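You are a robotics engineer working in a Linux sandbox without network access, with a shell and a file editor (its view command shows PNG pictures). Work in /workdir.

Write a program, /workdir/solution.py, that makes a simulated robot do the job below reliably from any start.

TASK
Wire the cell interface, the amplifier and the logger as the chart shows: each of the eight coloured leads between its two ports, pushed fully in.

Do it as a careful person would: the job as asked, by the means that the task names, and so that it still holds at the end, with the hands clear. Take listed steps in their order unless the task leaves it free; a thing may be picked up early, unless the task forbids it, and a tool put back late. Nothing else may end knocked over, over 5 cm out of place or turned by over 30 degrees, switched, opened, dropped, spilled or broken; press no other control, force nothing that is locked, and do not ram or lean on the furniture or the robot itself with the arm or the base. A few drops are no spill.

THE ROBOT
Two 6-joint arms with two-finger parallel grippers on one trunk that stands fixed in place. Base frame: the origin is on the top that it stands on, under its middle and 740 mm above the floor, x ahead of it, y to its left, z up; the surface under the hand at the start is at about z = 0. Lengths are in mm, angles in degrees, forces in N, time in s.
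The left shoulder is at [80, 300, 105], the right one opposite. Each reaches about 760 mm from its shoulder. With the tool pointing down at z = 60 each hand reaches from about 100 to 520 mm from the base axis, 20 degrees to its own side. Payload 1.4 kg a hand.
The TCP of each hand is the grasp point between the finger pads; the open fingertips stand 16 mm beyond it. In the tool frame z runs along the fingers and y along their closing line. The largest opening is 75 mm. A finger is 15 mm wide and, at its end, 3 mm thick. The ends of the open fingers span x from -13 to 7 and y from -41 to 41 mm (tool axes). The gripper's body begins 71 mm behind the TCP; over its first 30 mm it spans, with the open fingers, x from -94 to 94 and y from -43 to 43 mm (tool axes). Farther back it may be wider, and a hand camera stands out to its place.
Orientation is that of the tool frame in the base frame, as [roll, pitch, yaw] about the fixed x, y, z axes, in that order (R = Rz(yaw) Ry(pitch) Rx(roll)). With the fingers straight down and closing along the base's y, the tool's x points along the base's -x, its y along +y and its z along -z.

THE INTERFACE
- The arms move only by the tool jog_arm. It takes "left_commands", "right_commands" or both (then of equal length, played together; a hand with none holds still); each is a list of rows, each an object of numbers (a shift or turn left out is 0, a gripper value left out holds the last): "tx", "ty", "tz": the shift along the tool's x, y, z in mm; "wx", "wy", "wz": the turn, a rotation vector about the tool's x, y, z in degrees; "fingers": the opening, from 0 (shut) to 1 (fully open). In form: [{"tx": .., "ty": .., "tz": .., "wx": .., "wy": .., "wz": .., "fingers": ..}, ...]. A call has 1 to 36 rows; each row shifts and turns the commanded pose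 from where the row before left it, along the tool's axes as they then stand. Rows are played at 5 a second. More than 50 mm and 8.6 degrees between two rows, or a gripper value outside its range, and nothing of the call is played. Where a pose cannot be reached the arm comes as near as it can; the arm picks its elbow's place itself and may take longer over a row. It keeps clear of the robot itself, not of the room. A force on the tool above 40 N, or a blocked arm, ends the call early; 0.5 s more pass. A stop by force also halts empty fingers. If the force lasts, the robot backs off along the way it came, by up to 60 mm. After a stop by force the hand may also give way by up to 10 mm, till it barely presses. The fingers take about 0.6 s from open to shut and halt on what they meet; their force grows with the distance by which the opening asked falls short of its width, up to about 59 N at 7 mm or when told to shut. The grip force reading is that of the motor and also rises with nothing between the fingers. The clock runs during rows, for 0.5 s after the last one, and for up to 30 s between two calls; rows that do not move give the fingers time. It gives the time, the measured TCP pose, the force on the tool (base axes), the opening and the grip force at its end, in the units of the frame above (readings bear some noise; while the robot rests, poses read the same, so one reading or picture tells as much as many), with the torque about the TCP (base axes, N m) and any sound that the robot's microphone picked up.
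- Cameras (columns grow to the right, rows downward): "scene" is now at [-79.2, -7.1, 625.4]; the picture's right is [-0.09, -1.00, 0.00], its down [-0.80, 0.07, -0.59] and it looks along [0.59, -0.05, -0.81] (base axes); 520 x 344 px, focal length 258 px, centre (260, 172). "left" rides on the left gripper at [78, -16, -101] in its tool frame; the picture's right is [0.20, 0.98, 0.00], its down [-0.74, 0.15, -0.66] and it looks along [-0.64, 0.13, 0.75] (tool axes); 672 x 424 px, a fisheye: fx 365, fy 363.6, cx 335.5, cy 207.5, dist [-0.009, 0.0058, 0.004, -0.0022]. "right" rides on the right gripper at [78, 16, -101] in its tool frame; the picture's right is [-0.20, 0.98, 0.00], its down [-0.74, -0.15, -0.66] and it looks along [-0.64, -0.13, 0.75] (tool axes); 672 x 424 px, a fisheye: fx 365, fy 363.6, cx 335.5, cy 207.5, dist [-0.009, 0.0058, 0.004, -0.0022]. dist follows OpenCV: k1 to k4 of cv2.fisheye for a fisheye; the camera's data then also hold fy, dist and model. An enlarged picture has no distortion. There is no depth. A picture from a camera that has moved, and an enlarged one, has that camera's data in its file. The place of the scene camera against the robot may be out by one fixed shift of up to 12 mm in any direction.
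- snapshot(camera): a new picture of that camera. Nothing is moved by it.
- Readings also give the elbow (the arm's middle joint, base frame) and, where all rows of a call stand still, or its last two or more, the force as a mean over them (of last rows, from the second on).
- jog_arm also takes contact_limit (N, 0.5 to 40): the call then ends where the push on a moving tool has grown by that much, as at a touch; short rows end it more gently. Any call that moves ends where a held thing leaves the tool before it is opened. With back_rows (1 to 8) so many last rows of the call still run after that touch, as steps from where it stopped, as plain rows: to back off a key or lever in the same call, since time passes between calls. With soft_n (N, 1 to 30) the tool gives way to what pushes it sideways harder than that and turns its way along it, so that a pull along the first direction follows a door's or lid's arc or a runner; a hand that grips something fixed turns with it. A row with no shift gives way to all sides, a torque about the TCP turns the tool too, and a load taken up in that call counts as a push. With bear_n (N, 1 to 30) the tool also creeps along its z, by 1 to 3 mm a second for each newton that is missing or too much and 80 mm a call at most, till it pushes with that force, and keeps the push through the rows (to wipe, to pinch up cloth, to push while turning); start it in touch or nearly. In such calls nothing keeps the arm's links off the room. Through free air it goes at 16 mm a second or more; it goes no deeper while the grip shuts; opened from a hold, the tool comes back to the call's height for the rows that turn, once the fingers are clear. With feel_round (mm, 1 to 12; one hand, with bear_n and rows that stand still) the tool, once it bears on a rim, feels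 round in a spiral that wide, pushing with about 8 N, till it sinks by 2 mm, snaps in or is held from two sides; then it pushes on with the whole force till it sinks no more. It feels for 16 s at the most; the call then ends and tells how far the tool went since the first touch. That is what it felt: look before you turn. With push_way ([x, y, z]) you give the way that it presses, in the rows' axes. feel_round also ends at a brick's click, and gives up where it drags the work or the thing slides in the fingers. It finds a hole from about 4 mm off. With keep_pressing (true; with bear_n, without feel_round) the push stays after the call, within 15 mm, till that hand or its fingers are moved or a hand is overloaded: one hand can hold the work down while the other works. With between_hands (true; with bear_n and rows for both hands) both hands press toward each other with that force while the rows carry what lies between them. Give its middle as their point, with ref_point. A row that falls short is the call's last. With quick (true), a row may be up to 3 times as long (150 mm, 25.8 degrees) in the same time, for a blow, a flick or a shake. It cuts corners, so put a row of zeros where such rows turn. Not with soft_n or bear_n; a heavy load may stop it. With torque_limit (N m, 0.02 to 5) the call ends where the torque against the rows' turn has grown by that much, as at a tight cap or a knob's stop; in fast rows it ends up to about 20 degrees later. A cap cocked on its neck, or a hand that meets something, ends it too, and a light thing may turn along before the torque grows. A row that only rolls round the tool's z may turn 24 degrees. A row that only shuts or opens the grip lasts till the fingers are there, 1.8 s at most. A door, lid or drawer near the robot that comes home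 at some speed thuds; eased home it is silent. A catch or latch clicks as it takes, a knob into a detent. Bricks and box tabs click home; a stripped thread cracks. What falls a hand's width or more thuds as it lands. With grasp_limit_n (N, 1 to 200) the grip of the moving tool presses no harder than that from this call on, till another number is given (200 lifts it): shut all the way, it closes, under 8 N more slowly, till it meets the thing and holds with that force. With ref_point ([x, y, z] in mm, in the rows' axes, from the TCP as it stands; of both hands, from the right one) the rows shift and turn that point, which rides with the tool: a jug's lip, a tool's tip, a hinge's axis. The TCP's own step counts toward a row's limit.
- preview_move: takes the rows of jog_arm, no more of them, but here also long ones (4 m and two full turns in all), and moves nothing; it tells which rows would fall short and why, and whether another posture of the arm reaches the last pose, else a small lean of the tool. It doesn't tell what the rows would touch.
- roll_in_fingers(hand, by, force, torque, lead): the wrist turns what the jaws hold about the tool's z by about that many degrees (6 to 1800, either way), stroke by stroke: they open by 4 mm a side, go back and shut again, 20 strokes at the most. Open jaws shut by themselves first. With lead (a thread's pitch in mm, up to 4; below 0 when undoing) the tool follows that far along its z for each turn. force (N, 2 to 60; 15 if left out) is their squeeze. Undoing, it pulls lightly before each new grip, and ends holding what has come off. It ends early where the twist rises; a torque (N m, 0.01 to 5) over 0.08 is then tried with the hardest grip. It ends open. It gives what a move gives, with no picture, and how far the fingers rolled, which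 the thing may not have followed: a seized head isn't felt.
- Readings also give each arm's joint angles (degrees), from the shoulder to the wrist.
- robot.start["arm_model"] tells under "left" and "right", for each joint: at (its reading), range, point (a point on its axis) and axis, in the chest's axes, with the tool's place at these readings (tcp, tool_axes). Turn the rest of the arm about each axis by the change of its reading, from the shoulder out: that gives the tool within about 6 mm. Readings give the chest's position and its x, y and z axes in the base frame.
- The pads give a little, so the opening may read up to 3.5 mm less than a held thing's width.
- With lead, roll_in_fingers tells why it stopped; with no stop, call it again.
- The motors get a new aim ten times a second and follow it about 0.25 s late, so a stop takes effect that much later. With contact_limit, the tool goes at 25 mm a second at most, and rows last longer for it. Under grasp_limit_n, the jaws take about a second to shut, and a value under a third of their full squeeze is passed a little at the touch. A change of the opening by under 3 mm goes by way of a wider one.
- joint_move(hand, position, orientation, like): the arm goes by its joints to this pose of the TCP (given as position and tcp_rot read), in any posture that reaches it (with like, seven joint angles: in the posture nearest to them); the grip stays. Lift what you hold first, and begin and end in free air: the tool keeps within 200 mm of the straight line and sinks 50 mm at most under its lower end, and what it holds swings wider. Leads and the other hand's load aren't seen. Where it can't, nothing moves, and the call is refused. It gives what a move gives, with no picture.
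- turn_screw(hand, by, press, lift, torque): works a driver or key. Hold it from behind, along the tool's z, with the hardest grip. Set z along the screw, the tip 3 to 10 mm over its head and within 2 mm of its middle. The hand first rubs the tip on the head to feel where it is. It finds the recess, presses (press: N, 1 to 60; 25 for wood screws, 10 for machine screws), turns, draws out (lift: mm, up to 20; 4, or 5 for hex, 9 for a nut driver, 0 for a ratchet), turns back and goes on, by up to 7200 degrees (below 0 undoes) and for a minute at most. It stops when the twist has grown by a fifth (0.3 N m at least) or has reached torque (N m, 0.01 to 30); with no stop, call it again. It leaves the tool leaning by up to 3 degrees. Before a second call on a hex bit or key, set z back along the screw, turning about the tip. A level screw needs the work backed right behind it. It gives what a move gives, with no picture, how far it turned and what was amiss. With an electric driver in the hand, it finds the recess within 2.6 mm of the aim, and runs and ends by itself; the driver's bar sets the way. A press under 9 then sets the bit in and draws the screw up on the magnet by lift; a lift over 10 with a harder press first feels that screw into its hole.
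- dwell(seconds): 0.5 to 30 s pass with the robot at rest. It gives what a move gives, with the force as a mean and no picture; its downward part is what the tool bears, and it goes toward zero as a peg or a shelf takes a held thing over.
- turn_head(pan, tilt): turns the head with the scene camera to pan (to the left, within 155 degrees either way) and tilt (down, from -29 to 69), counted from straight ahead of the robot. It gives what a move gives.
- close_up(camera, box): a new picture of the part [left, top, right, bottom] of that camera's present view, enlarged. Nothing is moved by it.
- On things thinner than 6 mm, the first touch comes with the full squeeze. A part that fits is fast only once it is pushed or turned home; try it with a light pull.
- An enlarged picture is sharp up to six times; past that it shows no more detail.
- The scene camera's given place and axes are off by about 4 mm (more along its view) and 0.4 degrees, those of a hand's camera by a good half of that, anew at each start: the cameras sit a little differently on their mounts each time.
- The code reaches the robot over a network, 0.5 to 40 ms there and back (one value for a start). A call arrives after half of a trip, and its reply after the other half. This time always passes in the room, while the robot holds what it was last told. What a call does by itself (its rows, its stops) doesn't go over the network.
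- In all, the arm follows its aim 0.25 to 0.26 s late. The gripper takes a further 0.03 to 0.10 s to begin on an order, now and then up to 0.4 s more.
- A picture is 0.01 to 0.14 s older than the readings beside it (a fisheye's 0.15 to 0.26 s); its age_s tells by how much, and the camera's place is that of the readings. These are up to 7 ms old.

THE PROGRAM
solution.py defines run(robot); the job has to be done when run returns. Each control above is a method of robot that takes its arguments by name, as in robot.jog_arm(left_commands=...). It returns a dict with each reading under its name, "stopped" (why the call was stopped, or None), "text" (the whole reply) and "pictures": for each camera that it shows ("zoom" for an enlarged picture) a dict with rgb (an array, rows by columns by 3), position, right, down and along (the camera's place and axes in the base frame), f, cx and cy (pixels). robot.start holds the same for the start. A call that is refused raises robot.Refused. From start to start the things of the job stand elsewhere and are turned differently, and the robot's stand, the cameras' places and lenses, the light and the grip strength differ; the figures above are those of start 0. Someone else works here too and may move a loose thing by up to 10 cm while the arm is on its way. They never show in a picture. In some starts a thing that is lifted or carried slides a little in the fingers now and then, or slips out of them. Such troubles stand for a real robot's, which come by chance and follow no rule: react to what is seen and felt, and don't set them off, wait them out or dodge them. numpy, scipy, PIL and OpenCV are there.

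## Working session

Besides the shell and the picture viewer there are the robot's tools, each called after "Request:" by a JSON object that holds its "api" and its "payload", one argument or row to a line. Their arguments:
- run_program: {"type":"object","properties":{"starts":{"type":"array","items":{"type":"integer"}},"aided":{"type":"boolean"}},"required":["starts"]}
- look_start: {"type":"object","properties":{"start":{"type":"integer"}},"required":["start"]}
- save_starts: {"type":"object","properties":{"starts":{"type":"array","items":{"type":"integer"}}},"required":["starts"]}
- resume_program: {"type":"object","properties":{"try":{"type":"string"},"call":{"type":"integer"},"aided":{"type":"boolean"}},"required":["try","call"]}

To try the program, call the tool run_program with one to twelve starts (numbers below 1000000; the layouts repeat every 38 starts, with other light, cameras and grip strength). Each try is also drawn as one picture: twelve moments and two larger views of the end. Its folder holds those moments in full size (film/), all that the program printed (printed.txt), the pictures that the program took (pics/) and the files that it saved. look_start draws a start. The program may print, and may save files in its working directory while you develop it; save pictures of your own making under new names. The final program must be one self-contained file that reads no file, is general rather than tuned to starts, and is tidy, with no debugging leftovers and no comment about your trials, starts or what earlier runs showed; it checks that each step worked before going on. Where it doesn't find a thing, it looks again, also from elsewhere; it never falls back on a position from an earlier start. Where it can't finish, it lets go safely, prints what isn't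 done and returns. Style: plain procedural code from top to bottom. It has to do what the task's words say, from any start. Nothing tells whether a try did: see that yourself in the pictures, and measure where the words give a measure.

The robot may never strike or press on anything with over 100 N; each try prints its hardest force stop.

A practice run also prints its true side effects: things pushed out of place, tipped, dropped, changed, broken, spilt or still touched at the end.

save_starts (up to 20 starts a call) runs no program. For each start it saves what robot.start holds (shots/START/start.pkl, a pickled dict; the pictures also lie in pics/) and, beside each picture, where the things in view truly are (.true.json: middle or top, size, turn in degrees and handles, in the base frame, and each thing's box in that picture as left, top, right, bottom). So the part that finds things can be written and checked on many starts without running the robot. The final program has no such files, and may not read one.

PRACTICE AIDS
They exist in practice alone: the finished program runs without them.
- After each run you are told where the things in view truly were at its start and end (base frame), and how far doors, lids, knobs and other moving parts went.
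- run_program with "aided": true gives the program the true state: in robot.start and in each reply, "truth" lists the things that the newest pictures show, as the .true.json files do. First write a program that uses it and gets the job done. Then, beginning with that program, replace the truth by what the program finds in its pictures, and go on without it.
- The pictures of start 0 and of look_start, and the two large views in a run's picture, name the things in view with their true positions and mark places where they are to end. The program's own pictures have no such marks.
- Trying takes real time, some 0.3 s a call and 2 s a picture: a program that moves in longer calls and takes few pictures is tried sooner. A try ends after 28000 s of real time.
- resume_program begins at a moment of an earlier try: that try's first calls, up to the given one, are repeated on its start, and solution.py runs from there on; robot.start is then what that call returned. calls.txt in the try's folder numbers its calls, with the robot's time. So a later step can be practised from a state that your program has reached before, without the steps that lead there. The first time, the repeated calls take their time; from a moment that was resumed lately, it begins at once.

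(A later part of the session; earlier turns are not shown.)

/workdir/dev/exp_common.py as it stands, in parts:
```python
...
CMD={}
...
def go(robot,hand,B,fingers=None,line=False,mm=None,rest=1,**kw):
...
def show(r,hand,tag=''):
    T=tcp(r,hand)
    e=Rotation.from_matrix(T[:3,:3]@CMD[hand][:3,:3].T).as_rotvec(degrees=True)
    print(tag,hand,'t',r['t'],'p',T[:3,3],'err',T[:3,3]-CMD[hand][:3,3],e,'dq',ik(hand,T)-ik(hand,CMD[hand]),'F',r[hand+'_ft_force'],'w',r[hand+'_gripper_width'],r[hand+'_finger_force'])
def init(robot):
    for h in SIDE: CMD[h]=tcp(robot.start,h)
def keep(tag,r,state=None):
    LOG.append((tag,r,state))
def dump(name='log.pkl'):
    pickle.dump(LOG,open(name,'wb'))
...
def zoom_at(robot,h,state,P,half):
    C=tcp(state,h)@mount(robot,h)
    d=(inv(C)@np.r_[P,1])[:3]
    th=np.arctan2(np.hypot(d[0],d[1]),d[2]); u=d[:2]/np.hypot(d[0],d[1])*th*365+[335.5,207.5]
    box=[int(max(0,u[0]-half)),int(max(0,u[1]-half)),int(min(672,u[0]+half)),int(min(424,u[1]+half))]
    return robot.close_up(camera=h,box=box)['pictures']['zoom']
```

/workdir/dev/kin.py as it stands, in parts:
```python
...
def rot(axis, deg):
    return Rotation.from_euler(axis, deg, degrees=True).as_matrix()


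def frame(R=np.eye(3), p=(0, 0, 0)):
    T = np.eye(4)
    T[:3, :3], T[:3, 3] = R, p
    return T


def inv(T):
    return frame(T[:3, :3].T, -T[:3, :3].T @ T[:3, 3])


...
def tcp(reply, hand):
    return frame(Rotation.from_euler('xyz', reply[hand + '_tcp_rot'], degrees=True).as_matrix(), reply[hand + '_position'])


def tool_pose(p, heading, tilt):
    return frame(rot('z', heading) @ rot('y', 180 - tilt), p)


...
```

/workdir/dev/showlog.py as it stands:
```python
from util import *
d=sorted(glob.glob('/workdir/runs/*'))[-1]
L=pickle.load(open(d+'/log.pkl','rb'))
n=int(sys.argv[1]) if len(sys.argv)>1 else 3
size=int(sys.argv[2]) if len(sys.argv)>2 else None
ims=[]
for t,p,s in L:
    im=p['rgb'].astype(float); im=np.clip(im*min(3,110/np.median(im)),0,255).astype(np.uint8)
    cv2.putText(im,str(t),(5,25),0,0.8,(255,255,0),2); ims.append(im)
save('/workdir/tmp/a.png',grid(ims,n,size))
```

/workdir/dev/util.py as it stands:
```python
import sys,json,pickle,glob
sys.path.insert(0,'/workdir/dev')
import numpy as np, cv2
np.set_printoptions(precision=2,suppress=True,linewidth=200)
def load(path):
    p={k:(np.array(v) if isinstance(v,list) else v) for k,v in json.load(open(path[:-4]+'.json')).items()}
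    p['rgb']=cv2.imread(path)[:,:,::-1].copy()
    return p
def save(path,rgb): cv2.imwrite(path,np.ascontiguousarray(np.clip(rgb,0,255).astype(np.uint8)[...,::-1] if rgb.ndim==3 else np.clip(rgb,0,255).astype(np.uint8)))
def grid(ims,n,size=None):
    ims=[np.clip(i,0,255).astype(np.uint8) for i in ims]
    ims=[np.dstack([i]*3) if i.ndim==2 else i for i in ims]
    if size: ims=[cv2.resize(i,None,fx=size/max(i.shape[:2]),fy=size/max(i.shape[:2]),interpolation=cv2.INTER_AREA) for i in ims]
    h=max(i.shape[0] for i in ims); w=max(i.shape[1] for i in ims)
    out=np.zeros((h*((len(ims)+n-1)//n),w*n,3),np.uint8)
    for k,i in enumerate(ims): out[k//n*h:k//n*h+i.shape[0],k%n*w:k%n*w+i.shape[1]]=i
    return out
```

View /workdir/tmp/a.png

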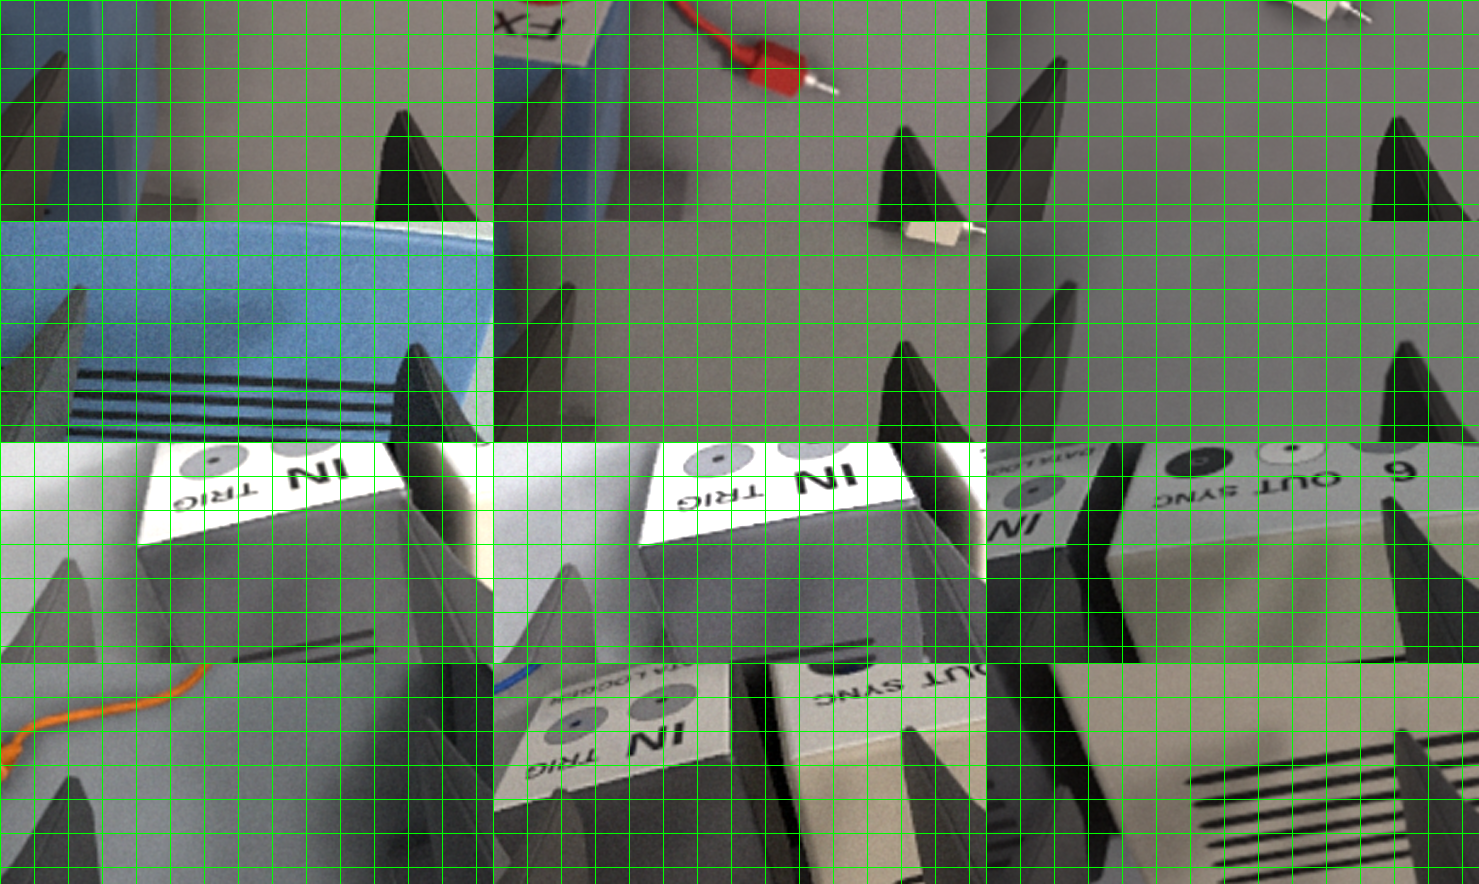

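```bash
cd /workdir; cat >> dev/exp_common.py <<'EOF'
def plugs(r,name):
    return [(t['centre'],t['tilt']) for t in r.get('truth',[]) if t['name']==name+' plug']
def scene_at(robot,P,half):
    p=robot.start['pictures']['scene'] if 'scene' in robot.start['pictures'] else robot.snapshot(camera='scene')['pictures']['scene']
    d=np.array(P)-p['position']
    u,v=p['cx']+p['f']*d@p['right']/(d@p['along']),p['cy']+p['f']*d@p['down']/(d@p['along'])
    return robot.close_up(camera='scene',box=[int(u-half*1.5),int(v-half),int(u+half*1.5),int(v+half)])['pictures']['zoom']
def grasp_pose(body,heading,tilt,g=(0,0,8)):
    T=tool_pose(body,heading,tilt)
    return T@frame(p=-np.array(g,float))
EOF
cat > dev/e4.py <<'EOF'
def run(robot):
    init(robot)
    go(robot,'right',tool_pose([280,-300,150],0,10))
    go(robot,'left',tool_pose([280,300,150],0,20))
    h='left'
    body=np.array([351,373.7,7.])
    s=go(robot,h,grasp_pose(body+[0,0,60],86,42),fingers=0.5); show(s,h)
    s=go(robot,h,grasp_pose(body+[0,0,20],86,42),line=True); show(s,h)
    keep('pre',zoom_at(robot,h,s,body,70),s)
    s=go(robot,h,grasp_pose(body+[0,0,-10],86,42),line=True,mm=3,contact_limit=5); show(s,h)
    CMD[h]=tcp(s,h)
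    print(s['text'][:300])
    keep('down',zoom_at(robot,h,s,body,70),s)
    keep('down',scene_at(robot,body+[0,-60,30],40),s)
    s=robot.jog_arm(left_commands=[{'fingers':0.0}]*3); show(s,h,'shut')
    keep('shut',zoom_at(robot,h,s,body,70),s)
    B=CMD[h].copy(); B[2,3]+=60
    s=go(robot,h,B,line=True); show(s,h)
    keep('up',zoom_at(robot,h,s,B[:3,3],70),s)
    s=go(robot,h,grasp_pose([325,222,60],6.4,42)); show(s,h)
    s=go(robot,h,grasp_pose([325,222,44],6.4,42),line=True); show(s,h)
    keep('front',zoom_at(robot,h,s,[345,224,50],110),s)
    r=robot.snapshot(camera='scene'); print(plugs(r,'red'))
    dump()
EOF
cat dev/kin.py dev/exp_common.py dev/e4.py > solution.py
```

```text
(no output)
```

Request:
{"api": "run_program", "payload": {
  "starts": [0],
  "aided": true
}}

```text
start 0: the program ran to its end; ended at 17 s after 16 calls; force stops 0; side effects: sc red a is still touched; picture: runs/008_start0/film.png
truly, at the start (base frame, mm): yellow lead middle [206.0, 156.0, 3.0]; yellow plug middle [223.0, 339.0, 7.0], turned -78.0 degrees; yellow plug middle [185.0, -25.0, 7.0], turned -112.0 degrees; purple lead middle [151.0, 73.0, 3.0]; purple plug middle [172.0, 256.0, 7.0], turned 147.0 degrees; purple plug middle [141.0, -110.0, 7.0], turned -177.0 degrees; white lead middle [290.0, 229.0, 3.0]; white plug middle [293.0, 412.0, 7.0], turned -70.0 degrees; white plug middle [286.0, 47.0, 7.0], turned -106.0 degrees; red lead middle [341.0, 196.0, 3.0]; red plug middle [351.0, 378.0, 7.0], turned -76.0 degrees; red plug middle [329.0, 14.0, 7.0], turned -113.0 degrees; green lead middle [174.0, -290.0, 3.0]; green plug middle [184.0, -107.0, 7.0], turned -72.0 degrees; green plug middle [163.0, -471.0, 7.0], turned -109.0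 degrees; black lead middle [306.0, -171.0, 6.0]
truly, at the end (base frame, mm): yellow lead middle [206.0, 156.0, 3.0]; yellow plug middle [223.0, 339.0, 7.0], turned -77.0 degrees; yellow plug middle [185.0, -25.0, 7.0], turned -113.0 degrees; purple lead middle [151.0, 73.0, 3.0]; purple plug middle [172.0, 256.0, 7.0], turned 147.0 degrees; purple plug middle [141.0, -110.0, 7.0], turned -177.0 degrees; white lead middle [287.0, 228.0, 3.0]; white plug middle [293.0, 412.0, 7.0], turned 19.0 degrees; white plug middle [285.0, 44.0, 7.0], turned 128.0 degrees; red lead middle [262.0, 123.0, 11.0]; red plug middle [331.0, 228.0, 30.0], turned 102.0 degrees; red plug middle [336.0, -16.0, 7.0], turned -79.0 degrees; green lead middle [174.0, -290.0, 3.0]; green plug middle [184.0, -107.0, 7.0], turned -72.0 degrees; green plug middle [163.0, -471.0, 7.0], turned -109.0 degrees; black lead middle [306.0, -171.0, 6.0]
 left t 6.6 p [350.1 368.3  72.7] err [-0.53 -0.06 -0.25] [-0.29  0.17 -0.07] dq [ 0.14 -0.05  0.02  0.01  0.3   0.27] F [0.8, 0.1, 1.2] w 38.0 0.0
 left t 7.9 p [347.8 367.3  32.2] err [-2.83 -1.06 -0.75] [-0.28  0.24 -0.1 ] dq [-0.08 -0.38  0.52  0.08  0.29  0.02] F [-1.0, 0.3, 2.0] w 38.0 0.1
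STOP stopped in row 6 (left hand): the force on the tool changed by as much as was asked; the commanded pose now lies on the row's line, as far along as the tool got
 left t 9.7 p [350.1 368.1  21.5] err [-0.53 -0.26 18.55] [-0.09  0.08 -0.03] dq [-0.   -2.21 -2.24  4.5   0.1   0.04] F [-1.6, 0.0, 0.4] w 38.0 0.1
t: 9.7
left_position: [350.1, 368.1, 21.5]
left_tcp_rot: [179.9, 41.9, -94.1]
left_ft_force: [-1.6, 0.0, 0.4]
left_wrist_torque: [0.02, 0.02, 0.01]
left_gripper_width: 38.0
left_finger_force: 0.1
left_joint angles: [2.0, 8.6, 0.0, 122.9, 46.8, 131.8, 87.3]
left_elbow: [118.9, 298.0, 366.1]
right_pos
shut left t 11.0 p [350.2 368.2  21.7] err [0.1 0.1 0.2] [0. 0. 0.] dq [ 0.02 -0.01 -0.04  0.03  0.    0.03] F [-0.8, -0.3, -0.3] w 12.9 58.7
 left t 12.3 p [351.7 368.9  81.2] err [ 1.6  0.8 -0.3] [0.01 0.07 0.07] dq [ 0.17  0.41 -0.37 -0.06  0.    0.14] F [0.5, -0.7, -1.6] w 12.9 58.8
 left t 15.7 p [320.4 223.   64.7] err [ 0.72  1.6  -1.25] [0.  0.  0.1] dq [ 0.46  0.08  0.27 -0.46  0.22  0.31] F [2.1, -0.4, 0.8] w 12.9 58.9
 left t 16.6 p [319.5 222.8  47.8] err [-0.18  1.4  -2.15] [0.13 0.22 0.13] dq [ 0.28  0.23  0.28 -0.31  0.07  0.14] F [-2.1, 2.8, -1.7] w 12.9 59.0
[([331.0, 228.0, 30.0], 90), ([336.0, -16.0, 7.0], 90)]
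```

```bash
cd /workdir; python3 dev/showlog.py 3 560
```

```text
(no output)
```

View /workdir/tmp/a.png

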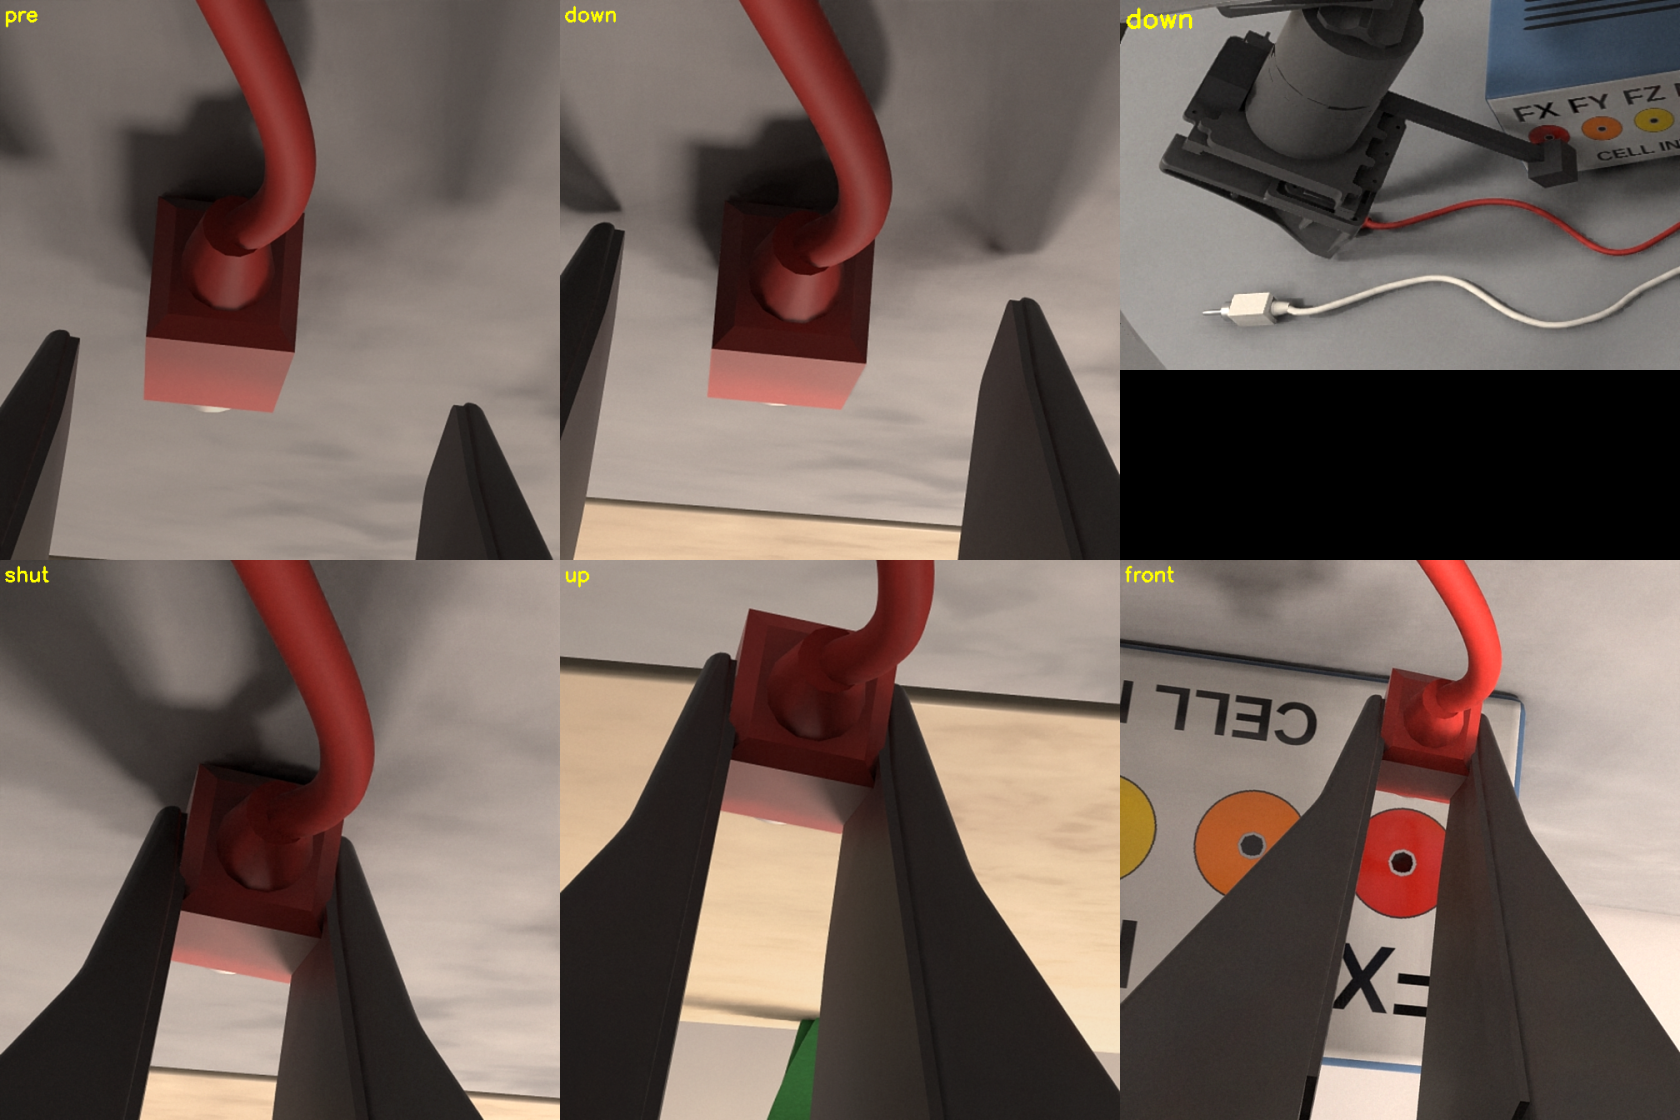

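```bash
cd /workdir; cat > dev/vis0.py <<'EOF'
def cam(p): return frame(np.array([p['right'],p['down'],p['along']]).T,p['position'])
def app(T,P): return np.asarray(P)@T[:3,:3].T+T[:3,3]
def pix(p,Pc): return Pc[...,:2]/Pc[...,2:]*p['f']+[p['cx'],p['cy']]
def twist(x): return frame(Rotation.from_rotvec(x[3:]).as_matrix(),x[:3])
def rectify(p,T,y0,y1,z0,z1,res):
    y,z=np.meshgrid(np.arange(y0,y1,-res),np.arange(z0,z1,-res))
    uv=pix(p,app(T,np.dstack([0*y,y,z]))).astype(np.float32)
    return cv2.remap(p['rgb'],uv[...,0],uv[...,1],cv2.INTER_LINEAR)
def ringscore(im,r):
    g=cv2.GaussianBlur(np.log(im.astype(np.float32)+8),(0,0),1.2)
    gx,gy=cv2.Sobel(g,-1,1,0)/8,cv2.Sobel(g,-1,0,1)/8
    a,b=(gx*gx-gy*gy).sum(2),(2*gx*gy).sum(2)
    m=np.hypot(a,b)+0.02**2
    a,b=a/m,b/m
    n=int(r+4); x,y=np.meshgrid(np.arange(-n,n+1),np.arange(-n,n+1)); d=np.hypot(x,y)+1e-6
    w=np.exp(-(d-r)**2/2); w/=w.sum()
    return cv2.filter2D(a,-1,w*(x*x-y*y)/d**2)+cv2.filter2D(b,-1,w*2*x*y/d**2)
def edgefit(p,T,P,N,ranges,sig=1.0,prior=(.01,.01,.01,10,10,10),thr=0.02):
    g=cv2.GaussianBlur(np.log(p['rgb'].astype(np.float32)+8),(0,0),sig)
    for rg in ranges:
        uv=pix(p,app(T,P)); t=pix(p,app(T,P+0.1*N))-uv; t/=np.linalg.norm(t,axis=1,keepdims=True)
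        n=np.c_[t[:,1],-t[:,0]]
        s=np.arange(-rg-1,rg+1.01,0.5)
        S=(uv[:,None]+s[None,:,None]*n[:,None]).astype(np.float32)
        v=cv2.remap(g,S[...,0],S[...,1],cv2.INTER_LINEAR,borderMode=cv2.BORDER_REPLICATE)
        d=np.linalg.norm(v[:,2:]-v[:,:-2],axis=2); s=s[1:-1]
        k=d[:,1:-1].argmax(1)+1; i=np.arange(len(k))
        a,b,c=d[i,k-1],d[i,k],d[i,k+1]
        off=s[k]+0.25*(a-c)/np.minimum(a-2*b+c,-1e-6)
        ok=(b>thr)&(b>=a)&(b>=c)&(uv>3).all(1)&(uv<np.array(g.shape[1::-1])-3).all(1)
        target=((uv*n).sum(1)+off)[ok]; n=n[ok]; Q=P[ok]
        for it in range(4):
            f=lambda x:(pix(p,app(T@twist(x),Q))*n).sum(1)-target
            r=f(np.zeros(6)); J=np.array([(f(np.eye(6)[j]*1e-5)-r)/1e-5 for j in range(6)]).T
            w=1/(1+(r/max(0.5,rg/4))**2)**2
            H=J.T@(J*w[:,None])+np.diag(prior)
            T=T@twist(-np.linalg.solve(H,J.T@(w*r)))
    return T,(abs(r)<0.7).sum(),np.median(abs(r)),np.sqrt(np.diag(np.linalg.inv(H)))*0.5,r,ok
def rings(n,R,m=48):
    a=np.tile(np.arange(m)*2*np.pi/m,n); k=np.repeat(np.arange(n),m)
    return np.c_[0*a,R*np.cos(a)-32*k,R*np.sin(a)],np.c_[0*a,-np.sin(a),np.cos(a)]
def segs(L,d=0.7):
    P=[];N=[]
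    for a,b in L:
        a,b=np.array(a,float),np.array(b,float); l=np.linalg.norm(b-a); n=max(2,int(l/d))
        P+=[a+(b-a)*(k+.5)/n for k in range(n)]; N+=[(b-a)/l]*n
    return np.array(P),np.array(N)
def square(x,h): 
    c=[(x,h,h),(x,-h,h),(x,-h,-h),(x,h,-h)]
    return [(c[i],c[(i+1)%4]) for i in range(4)]
HELD=segs(square(-10,7)+square(-12,5)+[((10,6,7),(10,-6,7))]*2+[((-10,7*a,7*b),(-12,5*a,5*b)) for a in (1,-1) for b in (1,-1)])
def edge_score(p,Ts,P,N,sig=1.5):
    g=cv2.GaussianBlur(np.log(p['rgb'].astype(np.float32)+8),(0,0),sig)
    gx,gy=cv2.Sobel(g,-1,1,0)/8,cv2.Sobel(g,-1,0,1)/8
    a,b=(gx*gx-gy*gy).sum(2),(2*gx*gy).sum(2); m=np.hypot(a,b)+0.008**2
    ab=np.dstack([a/m,b/m])
    T0=Ts[len(Ts)//2]
    t=pix(p,app(T0,P+0.1*N))-pix(p,app(T0,P)); t/=np.linalg.norm(t,axis=1,keepdims=True)
    w=np.c_[t[:,1]**2-t[:,0]**2,-2*t[:,0]*t[:,1]]
    uv=pix(p,P@Ts[:,:3,:3].transpose(0,2,1)+Ts[:,None,:3,3]).astype(np.float32)
    return np.concatenate([(cv2.remap(ab,u[...,0],u[...,1],cv2.INTER_LINEAR)*w).sum(2).clip(0).mean(1) for u in np.array_split(uv,len(uv)//20000+1)])
def held_fit(p,T0):
    X=np.array(np.meshgrid(np.arange(-8,8.1,2),np.arange(-3,3.1,.3),np.arange(-6,6.1,.25),np.arange(-9,9.1,1.5))).reshape(4,-1).T
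    c=np.array([-10,0,0.]); v=inv(T0)[:3,3]-c; v/=-np.linalg.norm(v)
    R=Rotation.from_euler('y',X[:,3],degrees=True).as_matrix()
    D=np.tile(np.eye(4),(len(X),1,1)); D[:,:3,:3]=R; D[:,:3,3]=c-R@c+X[:,:1]*v+X[:,1:2]*[0,1,0]+X[:,2:3]*[0,0,1]
    Ts=T0@D
    s=edge_score(p,Ts,HELD[0][::2],HELD[1][::2],2.0)
    T=Ts[s.argmax()]
    return edgefit(p,T,*HELD,(4,3,2,2),sig=1.2,thr=0.01)+(s.max(),X[s.argmax()])
def draw(im,p,T,P,col=(0,255,0)):
    for u in pix(p,app(T,P)): cv2.circle(im,(int(round(u[0]*4)),int(round(u[1]*4))),3,col,-1,shift=2)
def coarse(p,T,n,R=12.0):
    from scipy.optimize import least_squares
    res=0.5; y0,z0=50,45
    im=rectify(p,T,y0,-32*n-20,z0,-45,res)
    S=np.max([ringscore(im,r/res) for r in (R-1,R,R+1)],0)
    mx=cv2.dilate(S,np.ones((21,21)))
    v,u=np.nonzero((S==mx)&(S>0.35))
    c=np.c_[y0-u*res,z0-v*res]; sc=S[v,u]
    best=None
    for a in c:
        k=np.round(-a[0]/32)
        if k<0 or k>=n: continue
        d=a-[-32*k,0]
        kk=np.round(-(c[:,0]-d[0])/32); e=np.linalg.norm(c-d-np.c_[-32*kk,0*kk],axis=1)
        ok=(kk>=0)&(kk<n)&(e<2+2.2*abs(kk-k))
        s=sc[ok].sum()
        if best is None or s>best[0]: best=(s,kk[ok],c[ok])
    if best is None: return None,0
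    _,kk,c=best
    uv=pix(p,app(T,np.c_[0*kk,c])); P=np.c_[0*kk,-32*kk,0*kk]
    x=least_squares(lambda x:np.r_[(pix(p,app(T@twist(x),P))-uv).ravel()/1.5,x[:3]/10,x[3:]/0.06],np.zeros(6)).x
    return T@twist(x),len(kk)
BOX={'if':(frame(rot('z',6.4),[382.15,231.4,39]),6),'amp':(frame(rot('z',0.2),[415.7,11,39]),8),'log':(frame(rot('z',0.5),[418.3,-274.8,39]),2)}
def vec(T): return np.r_[T[:3,3],Rotation.from_matrix(T[:3,:3]).as_rotvec(degrees=True)]
EOF
cat > tmp/t.py <<'EOF'
import sys; sys.path.insert(0,'dev')
from util import *
exec(open('dev/kin.py').read()); exec(open('dev/exp_common.py').read()); exec(open('dev/vis0.py').read())
L=pickle.load(open('runs/008_start0/log.pkl','rb'))
G=inv(grasp_pose([0,0,0],0,42,(0,0,10)))
ims=[]
for t,p,s in L[3:]:
    T0=inv(cam(p))@tcp(s,'left')@G
    t0=time.time()
    T,good,med,sd,r,ok,sc,x=held_fit(p,T0)
    print(t,good,len(r),med,sd*[1,1,1,57,57,57],sc,x,vec(inv(T0)@T),time.time()-t0)
    im=p['rgb'].copy(); draw(im,p,T,HELD[0]); draw(im,p,T,np.array([[29.7,0,0]]),(0,0,255)); ims.append(im)
B,n=BOX['if']
Tb,m=coarse(p,inv(cam(p))@B,n); print(m)
P,N=rings(n,12.0)
Tb,good,med,sd,r,ok=edgefit(p,Tb,P,N,(10,6,4,3,2))
print(good,med,sd*[1,1,1,57,57,57],vec(inv(Tb)@T))
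draw(im,p,Tb,P)
save('tmp/a.png',grid(ims,3))
EOF
python3 tmp/t.py
```

```text
shut 64 122 0.642411749592867 [0.2  0.1  0.05 0.13 0.07 0.54] 0.6024372860562494 [ 0.   -1.8  -4.75 -1.5 ] [-0.27 -1.28 -4.37  1.79 -1.6   3.16] 2.2402217388153076
up 47 127 1.0714457547650795 [0.16 0.08 0.05 0.11 0.07 0.39] 0.6090828860484938 [-4.   -3.   -4.75 -1.5 ] [-2.05 -3.17 -4.06  0.33 -1.79  0.99] 1.555298089981079
front 103 153 0.3196914418570316 [0.16 0.09 0.04 0.15 0.07 0.46] 0.7533562595934447 [ 0.  -3.  -4.5 -1.5] [ 0.21 -3.63 -4.28  0.8  -2.19 -2.38] 1.3418333530426025
2
72 0.2327095926813918 [0.33 0.04 0.04 0.06 0.69 0.45] [-51.41  -1.36 -12.86   2.5   -0.56  -5.49]
```

View /workdir/tmp/a.png

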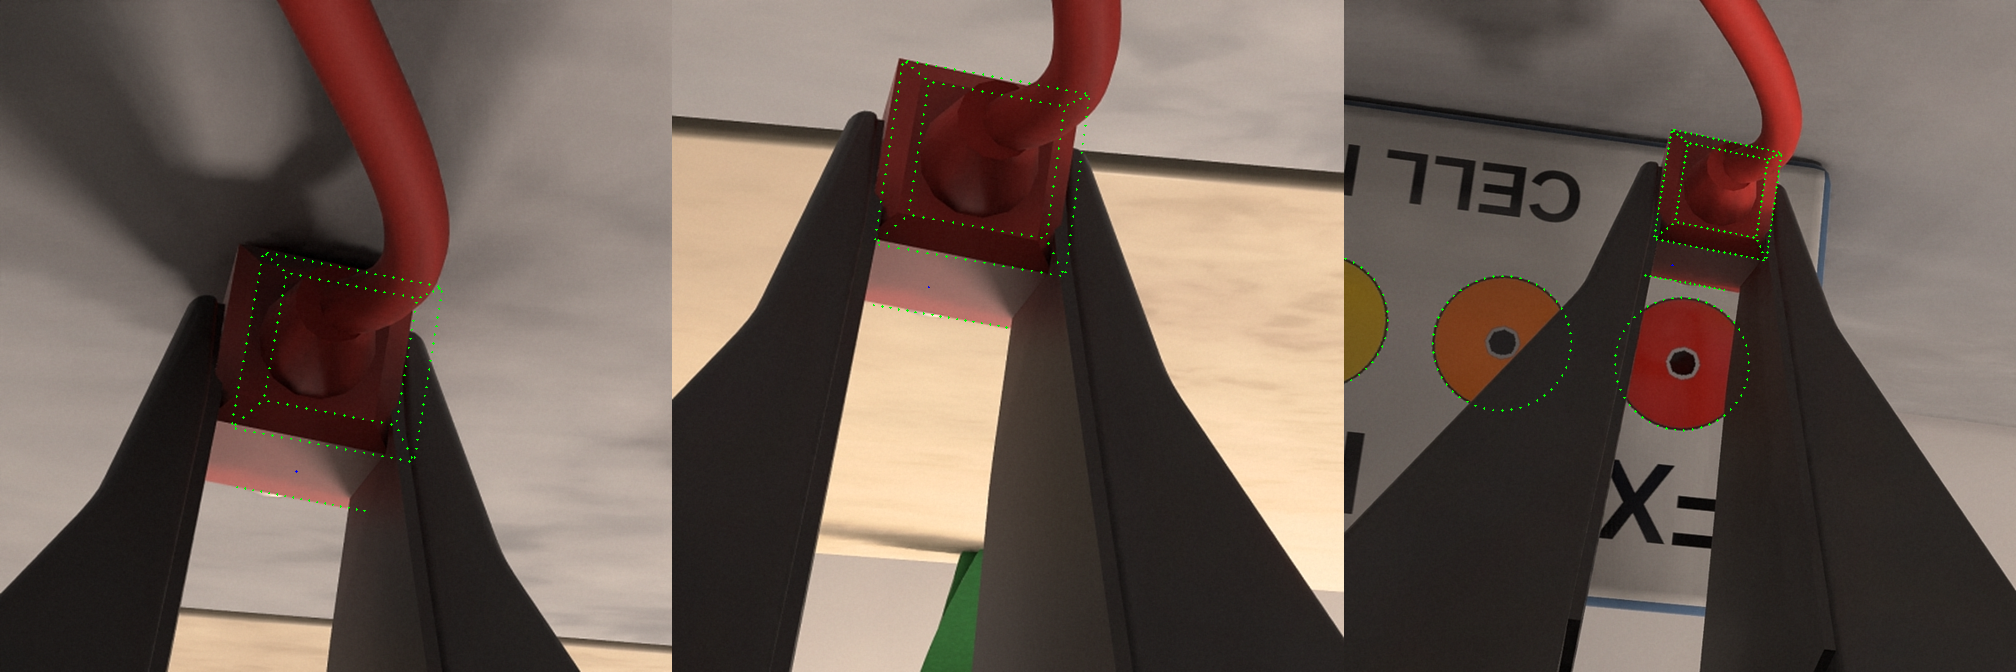

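```bash
cd /workdir; sed -i 's/np.arange(-8,8.1,2),np.arange(-3,3.1,.3),np.arange(-6,6.1,.25),np.arange(-9,9.1,1.5)/np.arange(-6,6.1,2),np.arange(-5,5.1,.4),np.arange(-6,6.1,.3),np.arange(-6,6.1,1.5)/; s/(4,3,2,2),sig=1.2,thr=0.01)/(4,3,2,2),sig=1.2,thr=0.01,prior=(.01,.01,.01,1e6,10,1e6))/' dev/vis0.py
cat > dev/e5.py <<'EOF'
def run(robot):
    init(robot)
    h='left'
    s=robot.start
    p=robot.snapshot(camera=h)['pictures'][h]
    X=inv(tcp(s,h))@cam(p)
    def look(s):
        return robot.close_up(camera=h,box=[215,60,455,300])['pictures']['zoom']
    p=look(s)
    Tp=held_fit(p,inv(X)@inv(grasp_pose([0,0,0],0,42,(0,0,13))))[0]
    G=X@Tp; print('G',vec(G))
    B,n=BOX['if']; P,N=rings(n,12.0)
    Tb,m=coarse(p,inv(cam(p))@B,n)
    Tb=edgefit(p,Tb,P,N,(10,6,4,3,2))[0]
    for goal in ((-45,0,-8),(-36,0,0),(-34,0,0),(-33,0,0)):
        W=cam(p)@Tb
        print('plug',vec(inv(Tb)@Tp),'tip',app(inv(Tb)@Tp,[29.7,0,0]))
        want=W@frame(p=goal)@inv(G)
        s=go(robot,h,CMD[h]@inv(tcp(s,h))@want,line=True,mm=4)
        p=look(s)
        Tb,good,med,*_=edgefit(p,inv(cam(p))@W,P,N,(12,8,6,4,3,2),prior=(.01,.01,.01,1e4,1e4,1e4))
        print(good,med,'drift',vec(inv(W)@cam(p)@Tb))
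        im=p['rgb'].copy(); draw(im,p,Tb,P); draw(im,p,Tp,HELD[0]); keep(str(goal),{'rgb':im},s)
    print('plug',vec(inv(Tb)@Tp),'tip',app(inv(Tb)@Tp,[29.7,0,0]))
    W=cam(p)@Tb
    for k in range(14):
        C=CMD[h].copy(); C[:3,3]+=2*W[:3,0]
        s=go(robot,h,C,line=True,mm=1)
        p=look(s)
        Tb=edgefit(p,inv(cam(p))@W,P,N,(12,8,6,4,3,2),prior=(.01,.01,.01,1e4,1e4,1e4))[0]
        Tp=edgefit(p,Tp,*HELD,(6,4,3,2,2),sig=1.2,thr=0.01,prior=(.01,.01,.01,1e6,10,1e6))[0]
        print(k,'read',app(inv(W)@tcp(s,h)@G,[29.7,0,0]),'seen',app(inv(Tb)@Tp,[29.7,0,0]),vec(inv(Tb)@Tp)[3:],'slip',vec(inv(G)@X@Tp),'F',s[h+'_ft_force'],[ (k,v) for k,v in s.items() if 'sound' in k or 'hear' in k])
        if s['stopped']: break
    print(s['text'])
    keep('in',p,s)
    s=robot.jog_arm(left_commands=[{'fingers':0.3}]*3)
    keep('open',look(s),s)
    C=CMD[h].copy(); C[:3,3]+=[-30,0,60]
    s=go(robot,h,C,line=True,mm=10)
    s=go(robot,h,tool_pose([250,420,150],40,20))
    keep('scene',scene_at(robot,[330,200,30],30),s)
    r=robot.snapshot(camera='scene'); print(plugs(r,'red'))
    dump()
EOF
cat dev/kin.py dev/exp_common.py dev/vis0.py dev/e5.py > solution.py
```

```text
(no output)
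```

Request:
{"api": "resume_program", "payload": {
  "try": "008_start0",
  "call": 16,
  "aided": true
}}

```text
start 0: the program ran to its end; ended at 45 s after 44 calls; force stops 0; side effects: none; picture: runs/009_start0/film.png
truly, at the start (base frame, mm): yellow lead middle [206.0, 156.0, 3.0]; yellow plug middle [223.0, 339.0, 7.0], turned -78.0 degrees; yellow plug middle [185.0, -25.0, 7.0], turned -112.0 degrees; purple lead middle [151.0, 73.0, 3.0]; purple plug middle [172.0, 256.0, 7.0], turned 147.0 degrees; purple plug middle [141.0, -110.0, 7.0], turned -177.0 degrees; white lead middle [290.0, 229.0, 3.0]; white plug middle [293.0, 412.0, 7.0], turned -70.0 degrees; white plug middle [286.0, 47.0, 7.0], turned -106.0 degrees; red lead middle [341.0, 196.0, 3.0]; red plug middle [351.0, 378.0, 7.0], turned -76.0 degrees; red plug middle [329.0, 14.0, 7.0], turned -113.0 degrees; green lead middle [174.0, -290.0, 3.0]; green plug middle [184.0, -107.0, 7.0], turned -72.0 degrees; green plug middle [163.0, -471.0, 7.0], turned -109.0 degrees; black lead middle [306.0, -171.0, 6.0]
truly, at the end (base frame, mm): yellow lead middle [206.0, 156.0, 3.0]; yellow plug middle [223.0, 339.0, 7.0], turned -78.0 degrees; yellow plug middle [185.0, -25.0, 7.0], turned -112.0 degrees; purple lead middle [151.0, 73.0, 3.0]; purple plug middle [172.0, 256.0, 7.0], turned 147.0 degrees; purple plug middle [141.0, -110.0, 7.0], turned -177.0 degrees; white lead middle [287.0, 228.0, 3.0]; white plug middle [293.0, 412.0, 7.0], turned 20.0 degrees; white plug middle [285.0, 44.0, 7.0], turned 107.0 degrees; red lead middle [279.0, 131.0, 15.0]; red plug middle [366.0, 234.0, 42.0], turned 118.0 degrees; red plug middle [336.0, -16.0, 7.0],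 turned -76.0 degrees; green lead middle [174.0, -290.0, 3.0]; green plug middle [184.0, -107.0, 7.0], turned -72.0 degrees; green plug middle [163.0, -471.0, 7.0], turned -109.0 degrees; black lead middle [306.0, -171.0, 6.0]
 2.17 -0.1   0.33] [0.88 0.35 0.22] slip [ 0.15 -0.04 -0.06  0.74  0.04 -0.13] F [-3.1, 0.1, -1.2] []
3 read [ 3.03  0.61 -0.22] seen [ 3.62 -0.14  0.12] [ 1.07  0.63 -0.33] slip [ 0.3  -0.03 -0.1   0.92  0.03 -0.14] F [-6.2, -0.2, 3.5] []
4 read [ 4.01  0.68 -0.29] seen [ 4.13 -0.07  0.19] [ 1.2   0.71 -0.09] slip [ 0.33 -0.03 -0.11  0.98  0.02 -0.14] F [-6.8, -0.8, 2.6] []
5 read [ 6.36  0.79 -0.23] seen [ 6.12 -0.09  0.2 ] [ 1.11  0.84 -0.28] slip [ 0.28 -0.04 -0.09  1.03  0.07 -0.16] F [0.2, -3.5, 3.0] []
6 read [ 7.39  0.76 -0.46] seen [ 8.06 -0.21  0.11] [ 0.89  1.11 -1.47] slip [ 0.3  -0.05 -0.11  1.01  0.01 -0.14] F [-9.0, -0.6, 4.9] []
7 read [ 7.92  1.28 -0.8 ] seen [ 8.14 -0.09  0.18] [ 0.96  1.24 -0.95] slip [ 0.26 -0.04 -0.09  1.    0.04 -0.12] F [-10.1, -1.2, 7.5] []
8 read [ 8.67  1.26 -1.16] seen [ 8.32 -0.04  0.14] [ 1.1   1.56 -0.69] slip [ 0.2  -0.06 -0.07  1.04  0.08 -0.11] F [-11.6, -1.2, 9.7] []
9 read [ 9.09  1.03 -1.12] seen [ 8.75 -0.01  0.19] [ 1.29  1.63 -0.67] slip [ 0.29 -0.04 -0.1   1.04  0.02 -0.09] F [-11.2, 1.2, 9.0] []
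10 read [ 9.53  1.36 -2.07] seen [6.17 0.55 0.59] [0.97 0.7  1.54] slip [ 0.26 -0.04 -0.08  1.07 -0.05 -0.07] F [-16.0, -0.4, 13.6] []
11 read [11.41  1.26 -1.86] seen [10.37  0.01  0.17] [ 0.92  2.09 -0.86] slip [ 0.3  -0.05 -0.1   1.08 -0.1  -0.06] F [-13.3, 0.6, 13.2] []
12 read [13.26  1.09 -2.32] seen [12.81  0.    0.12] [ 1.12  1.95 -0.67] slip [ 0.31 -0.04 -0.09  1.03 -0.19 -0.02] F [-14.6, 0.1, 14.1] [('heard', 'snap')]
13 read [13.06  1.59 -3.79] seen [14.34  0.84 -3.44] [ 1.03  2.98 -2.78] slip [ 0.22 -0.04 -0.04  0.95 -0.26 -0.  ] F [-16.4, -1.1, 14.2] []
t: 39.2
left_position: [356.0, 232.5, 58.8]
left_tcp_rot: [-178.0, 38.7, -170.8]
left_ft_force: [-16.4, -1.1, 14.2]
left_wrist_torque: [0.07, -0.43, 0.05]
left_gripper_width: 12.9
left_finger_force: 59.3
left_joint angles: [17.8, -13.8, 0.0, 137.4, 20.2, 104.7, 21.6]
left_elbow: [18.9, 312.8, 360.9]
right_position: [277.2, -300.4, 149.5]
right_tcp_rot: [-180.0, 9.7, 179.9]
right_ft_force: [1.1, 0.9, 0.6]
right_wrist_torque: [0.01, -0.02, -0.01]
right_gripper_width: 74.9
right_finger_force: 0.1
right_joint angles: [-0.2, -11.0, 0.0, 108.1, 73.2, 90.0, 0.0]
right_elbow: [30.0, -300.0, 364.1]
left joints allow a turn about the tool's z of: [150.0, -100.0]
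chest position: [0.0, 0.0, 104.9]
chest axes: [[1.0, 0.0, 0.0002], [0.0, 1.0, 0.0001], [-0.0002, -0.0001, 1.0]]
head pan, tilt: [-5.1, 53.8]
[([366.0, 234.0, 42.0], 90), ([336.0, -16.0, 7.0], 90)]
```

```bash
cd /workdir; head -13 runs/009_start0/printed.txt | cut -c1-200; python3 dev/showlog.py 4 450
```

```text
G [   3.46   -3.18   13.06    0.11 -140.34    0.18]
plug [-51.86  -0.71 -12.77   1.82  -0.81  -3.45] tip [-22.21  -2.5  -12.38]
62 0.2048603263002775 drift [ 0.77  0.2   0.33 -0.06  0.3   0.37]
plug [-43.92  -0.38  -7.64   0.24  -0.84  -0.85] tip [-14.23  -0.82  -7.21]
72 0.20956942628083652 drift [ 0.55 -0.04 -0.29  0.06 -0.15 -0.18]
plug [-37.65  -0.6    1.96  -0.38   0.35   0.46] tip [-7.94 -0.36  1.77]
67 0.11224342603640025 drift [ 0.77  0.17 -0.38 -0.15 -0.56 -1.59]
plug [-36.    -0.71   0.72   0.33   0.96   1.65] tip [-6.31  0.15  0.22]
66 0.10267727890686729 drift [-0.24 -0.48 -0.1  -0.08 -0.57  0.2 ]
plug [-31.17   0.04   0.68   0.16   0.38  -0.04] tip [-1.47  0.02  0.48]
0 read [-0.82  0.02 -0.36] seen [-1.58 -0.37 -0.07] [ 0.31  0.35 -0.24] slip [-1.61 -0.3   0.4   0.27  0.17 -0.04] F [-1.4, 0.2, -1.1] []
1 read [1.79 0.51 0.19] seen [ 2.04 -0.09  0.35] [0.62 0.21 0.04] slip [ 0.04 -0.02 -0.02  0.52 -0.05 -0.07] F [-3.4, -0.4, -1.0] []
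2 read [2.25 0.56 0.18] seen [ 2.17 -0.1   0.33] [0.88 0.35 0.22] slip [ 0.15 -0.04 -0.06  0.74  0.04 -0.13] F [-3.1, 0.1, -1.2] []
```

View /workdir/tmp/a.png

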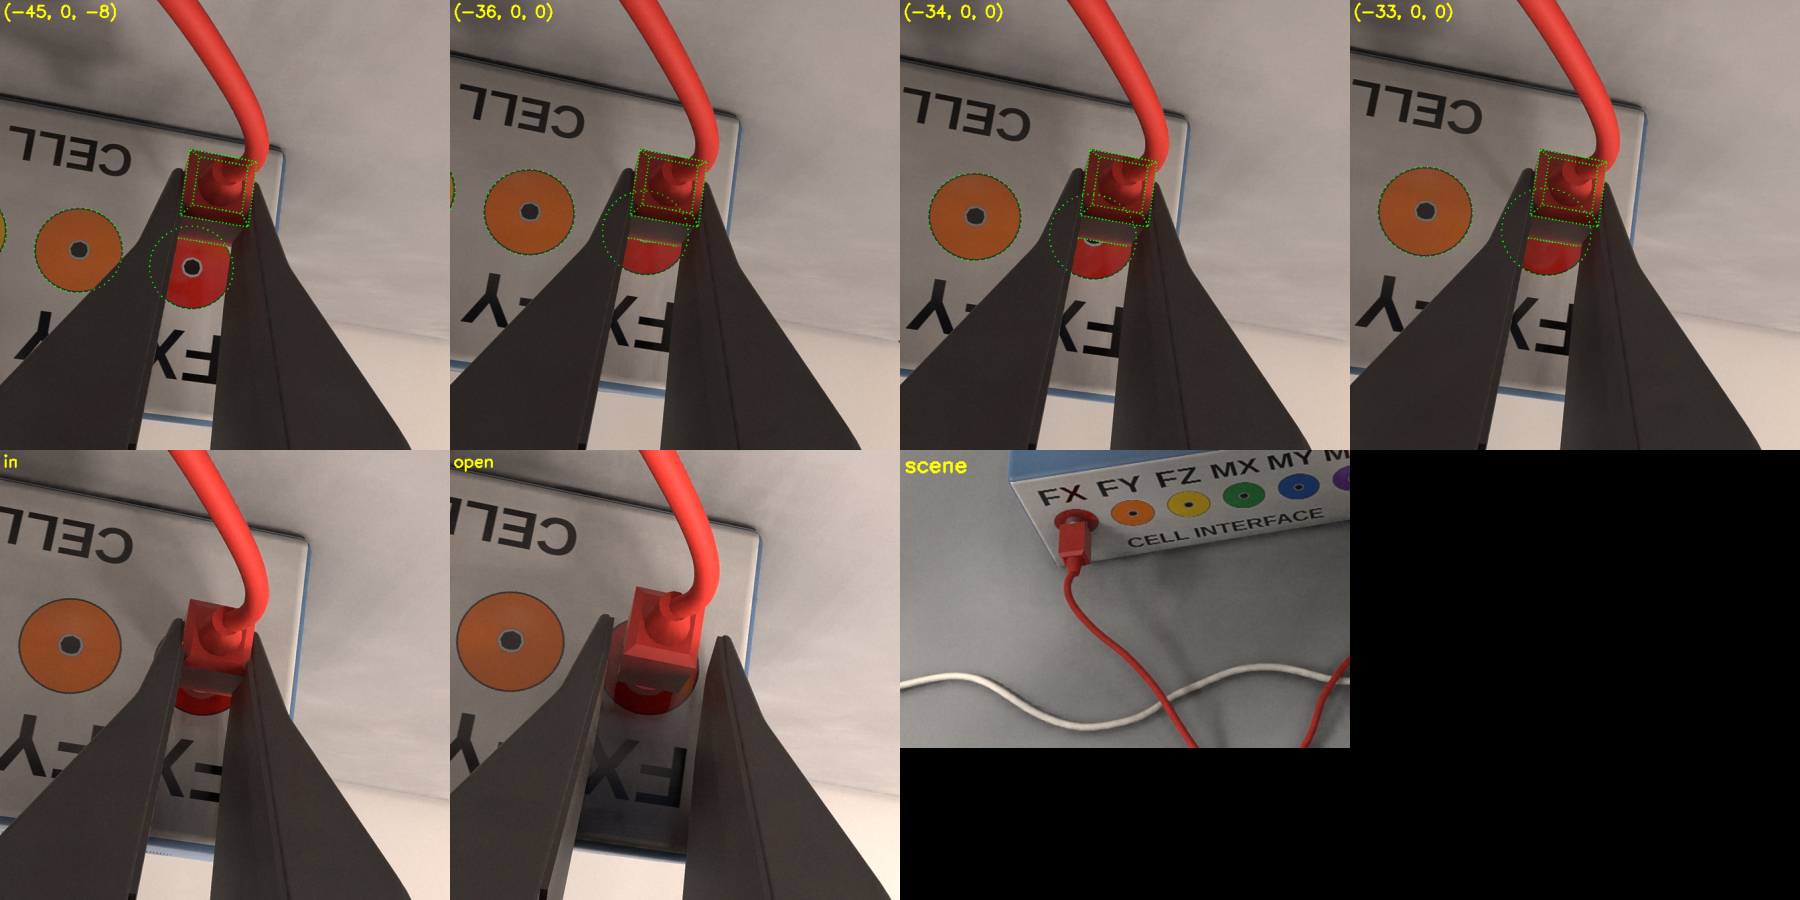

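```bash
cd /workdir; cat > tmp/t.py <<'EOF'
import sys; sys.path.insert(0,'dev')
from fit0 import *
ims=[]
for i in (33,22,15,6,26,37,36,12):
    p=pickle.load(open(f'shots/{i}/start.pkl','rb'))['pictures']['scene']
    y,x=np.meshgrid(np.arange(1000,-1000,-4.),np.arange(700,-300,-4.))
    uv=pix(p,app(inv(cam(p)),np.dstack([x,y,0*x]))).astype(np.float32)
    im=cv2.remap(p['rgb'],uv[...,0],uv[...,1],cv2.INTER_LINEAR); im=np.clip(im*1.3,0,255).astype(np.uint8)
    for k in range(0,500,50): im[:,k]=(0,200,0)
    for k in range(25,250,50): im[k]=(0,200,0)
    cv2.putText(im,str(i),(5,20),0,.7,(255,255,0),2)
    ims.append(im)
save('tmp/a.png',grid(ims,3))
EOF
python3 tmp/t.py
```

```text
(no output)
```

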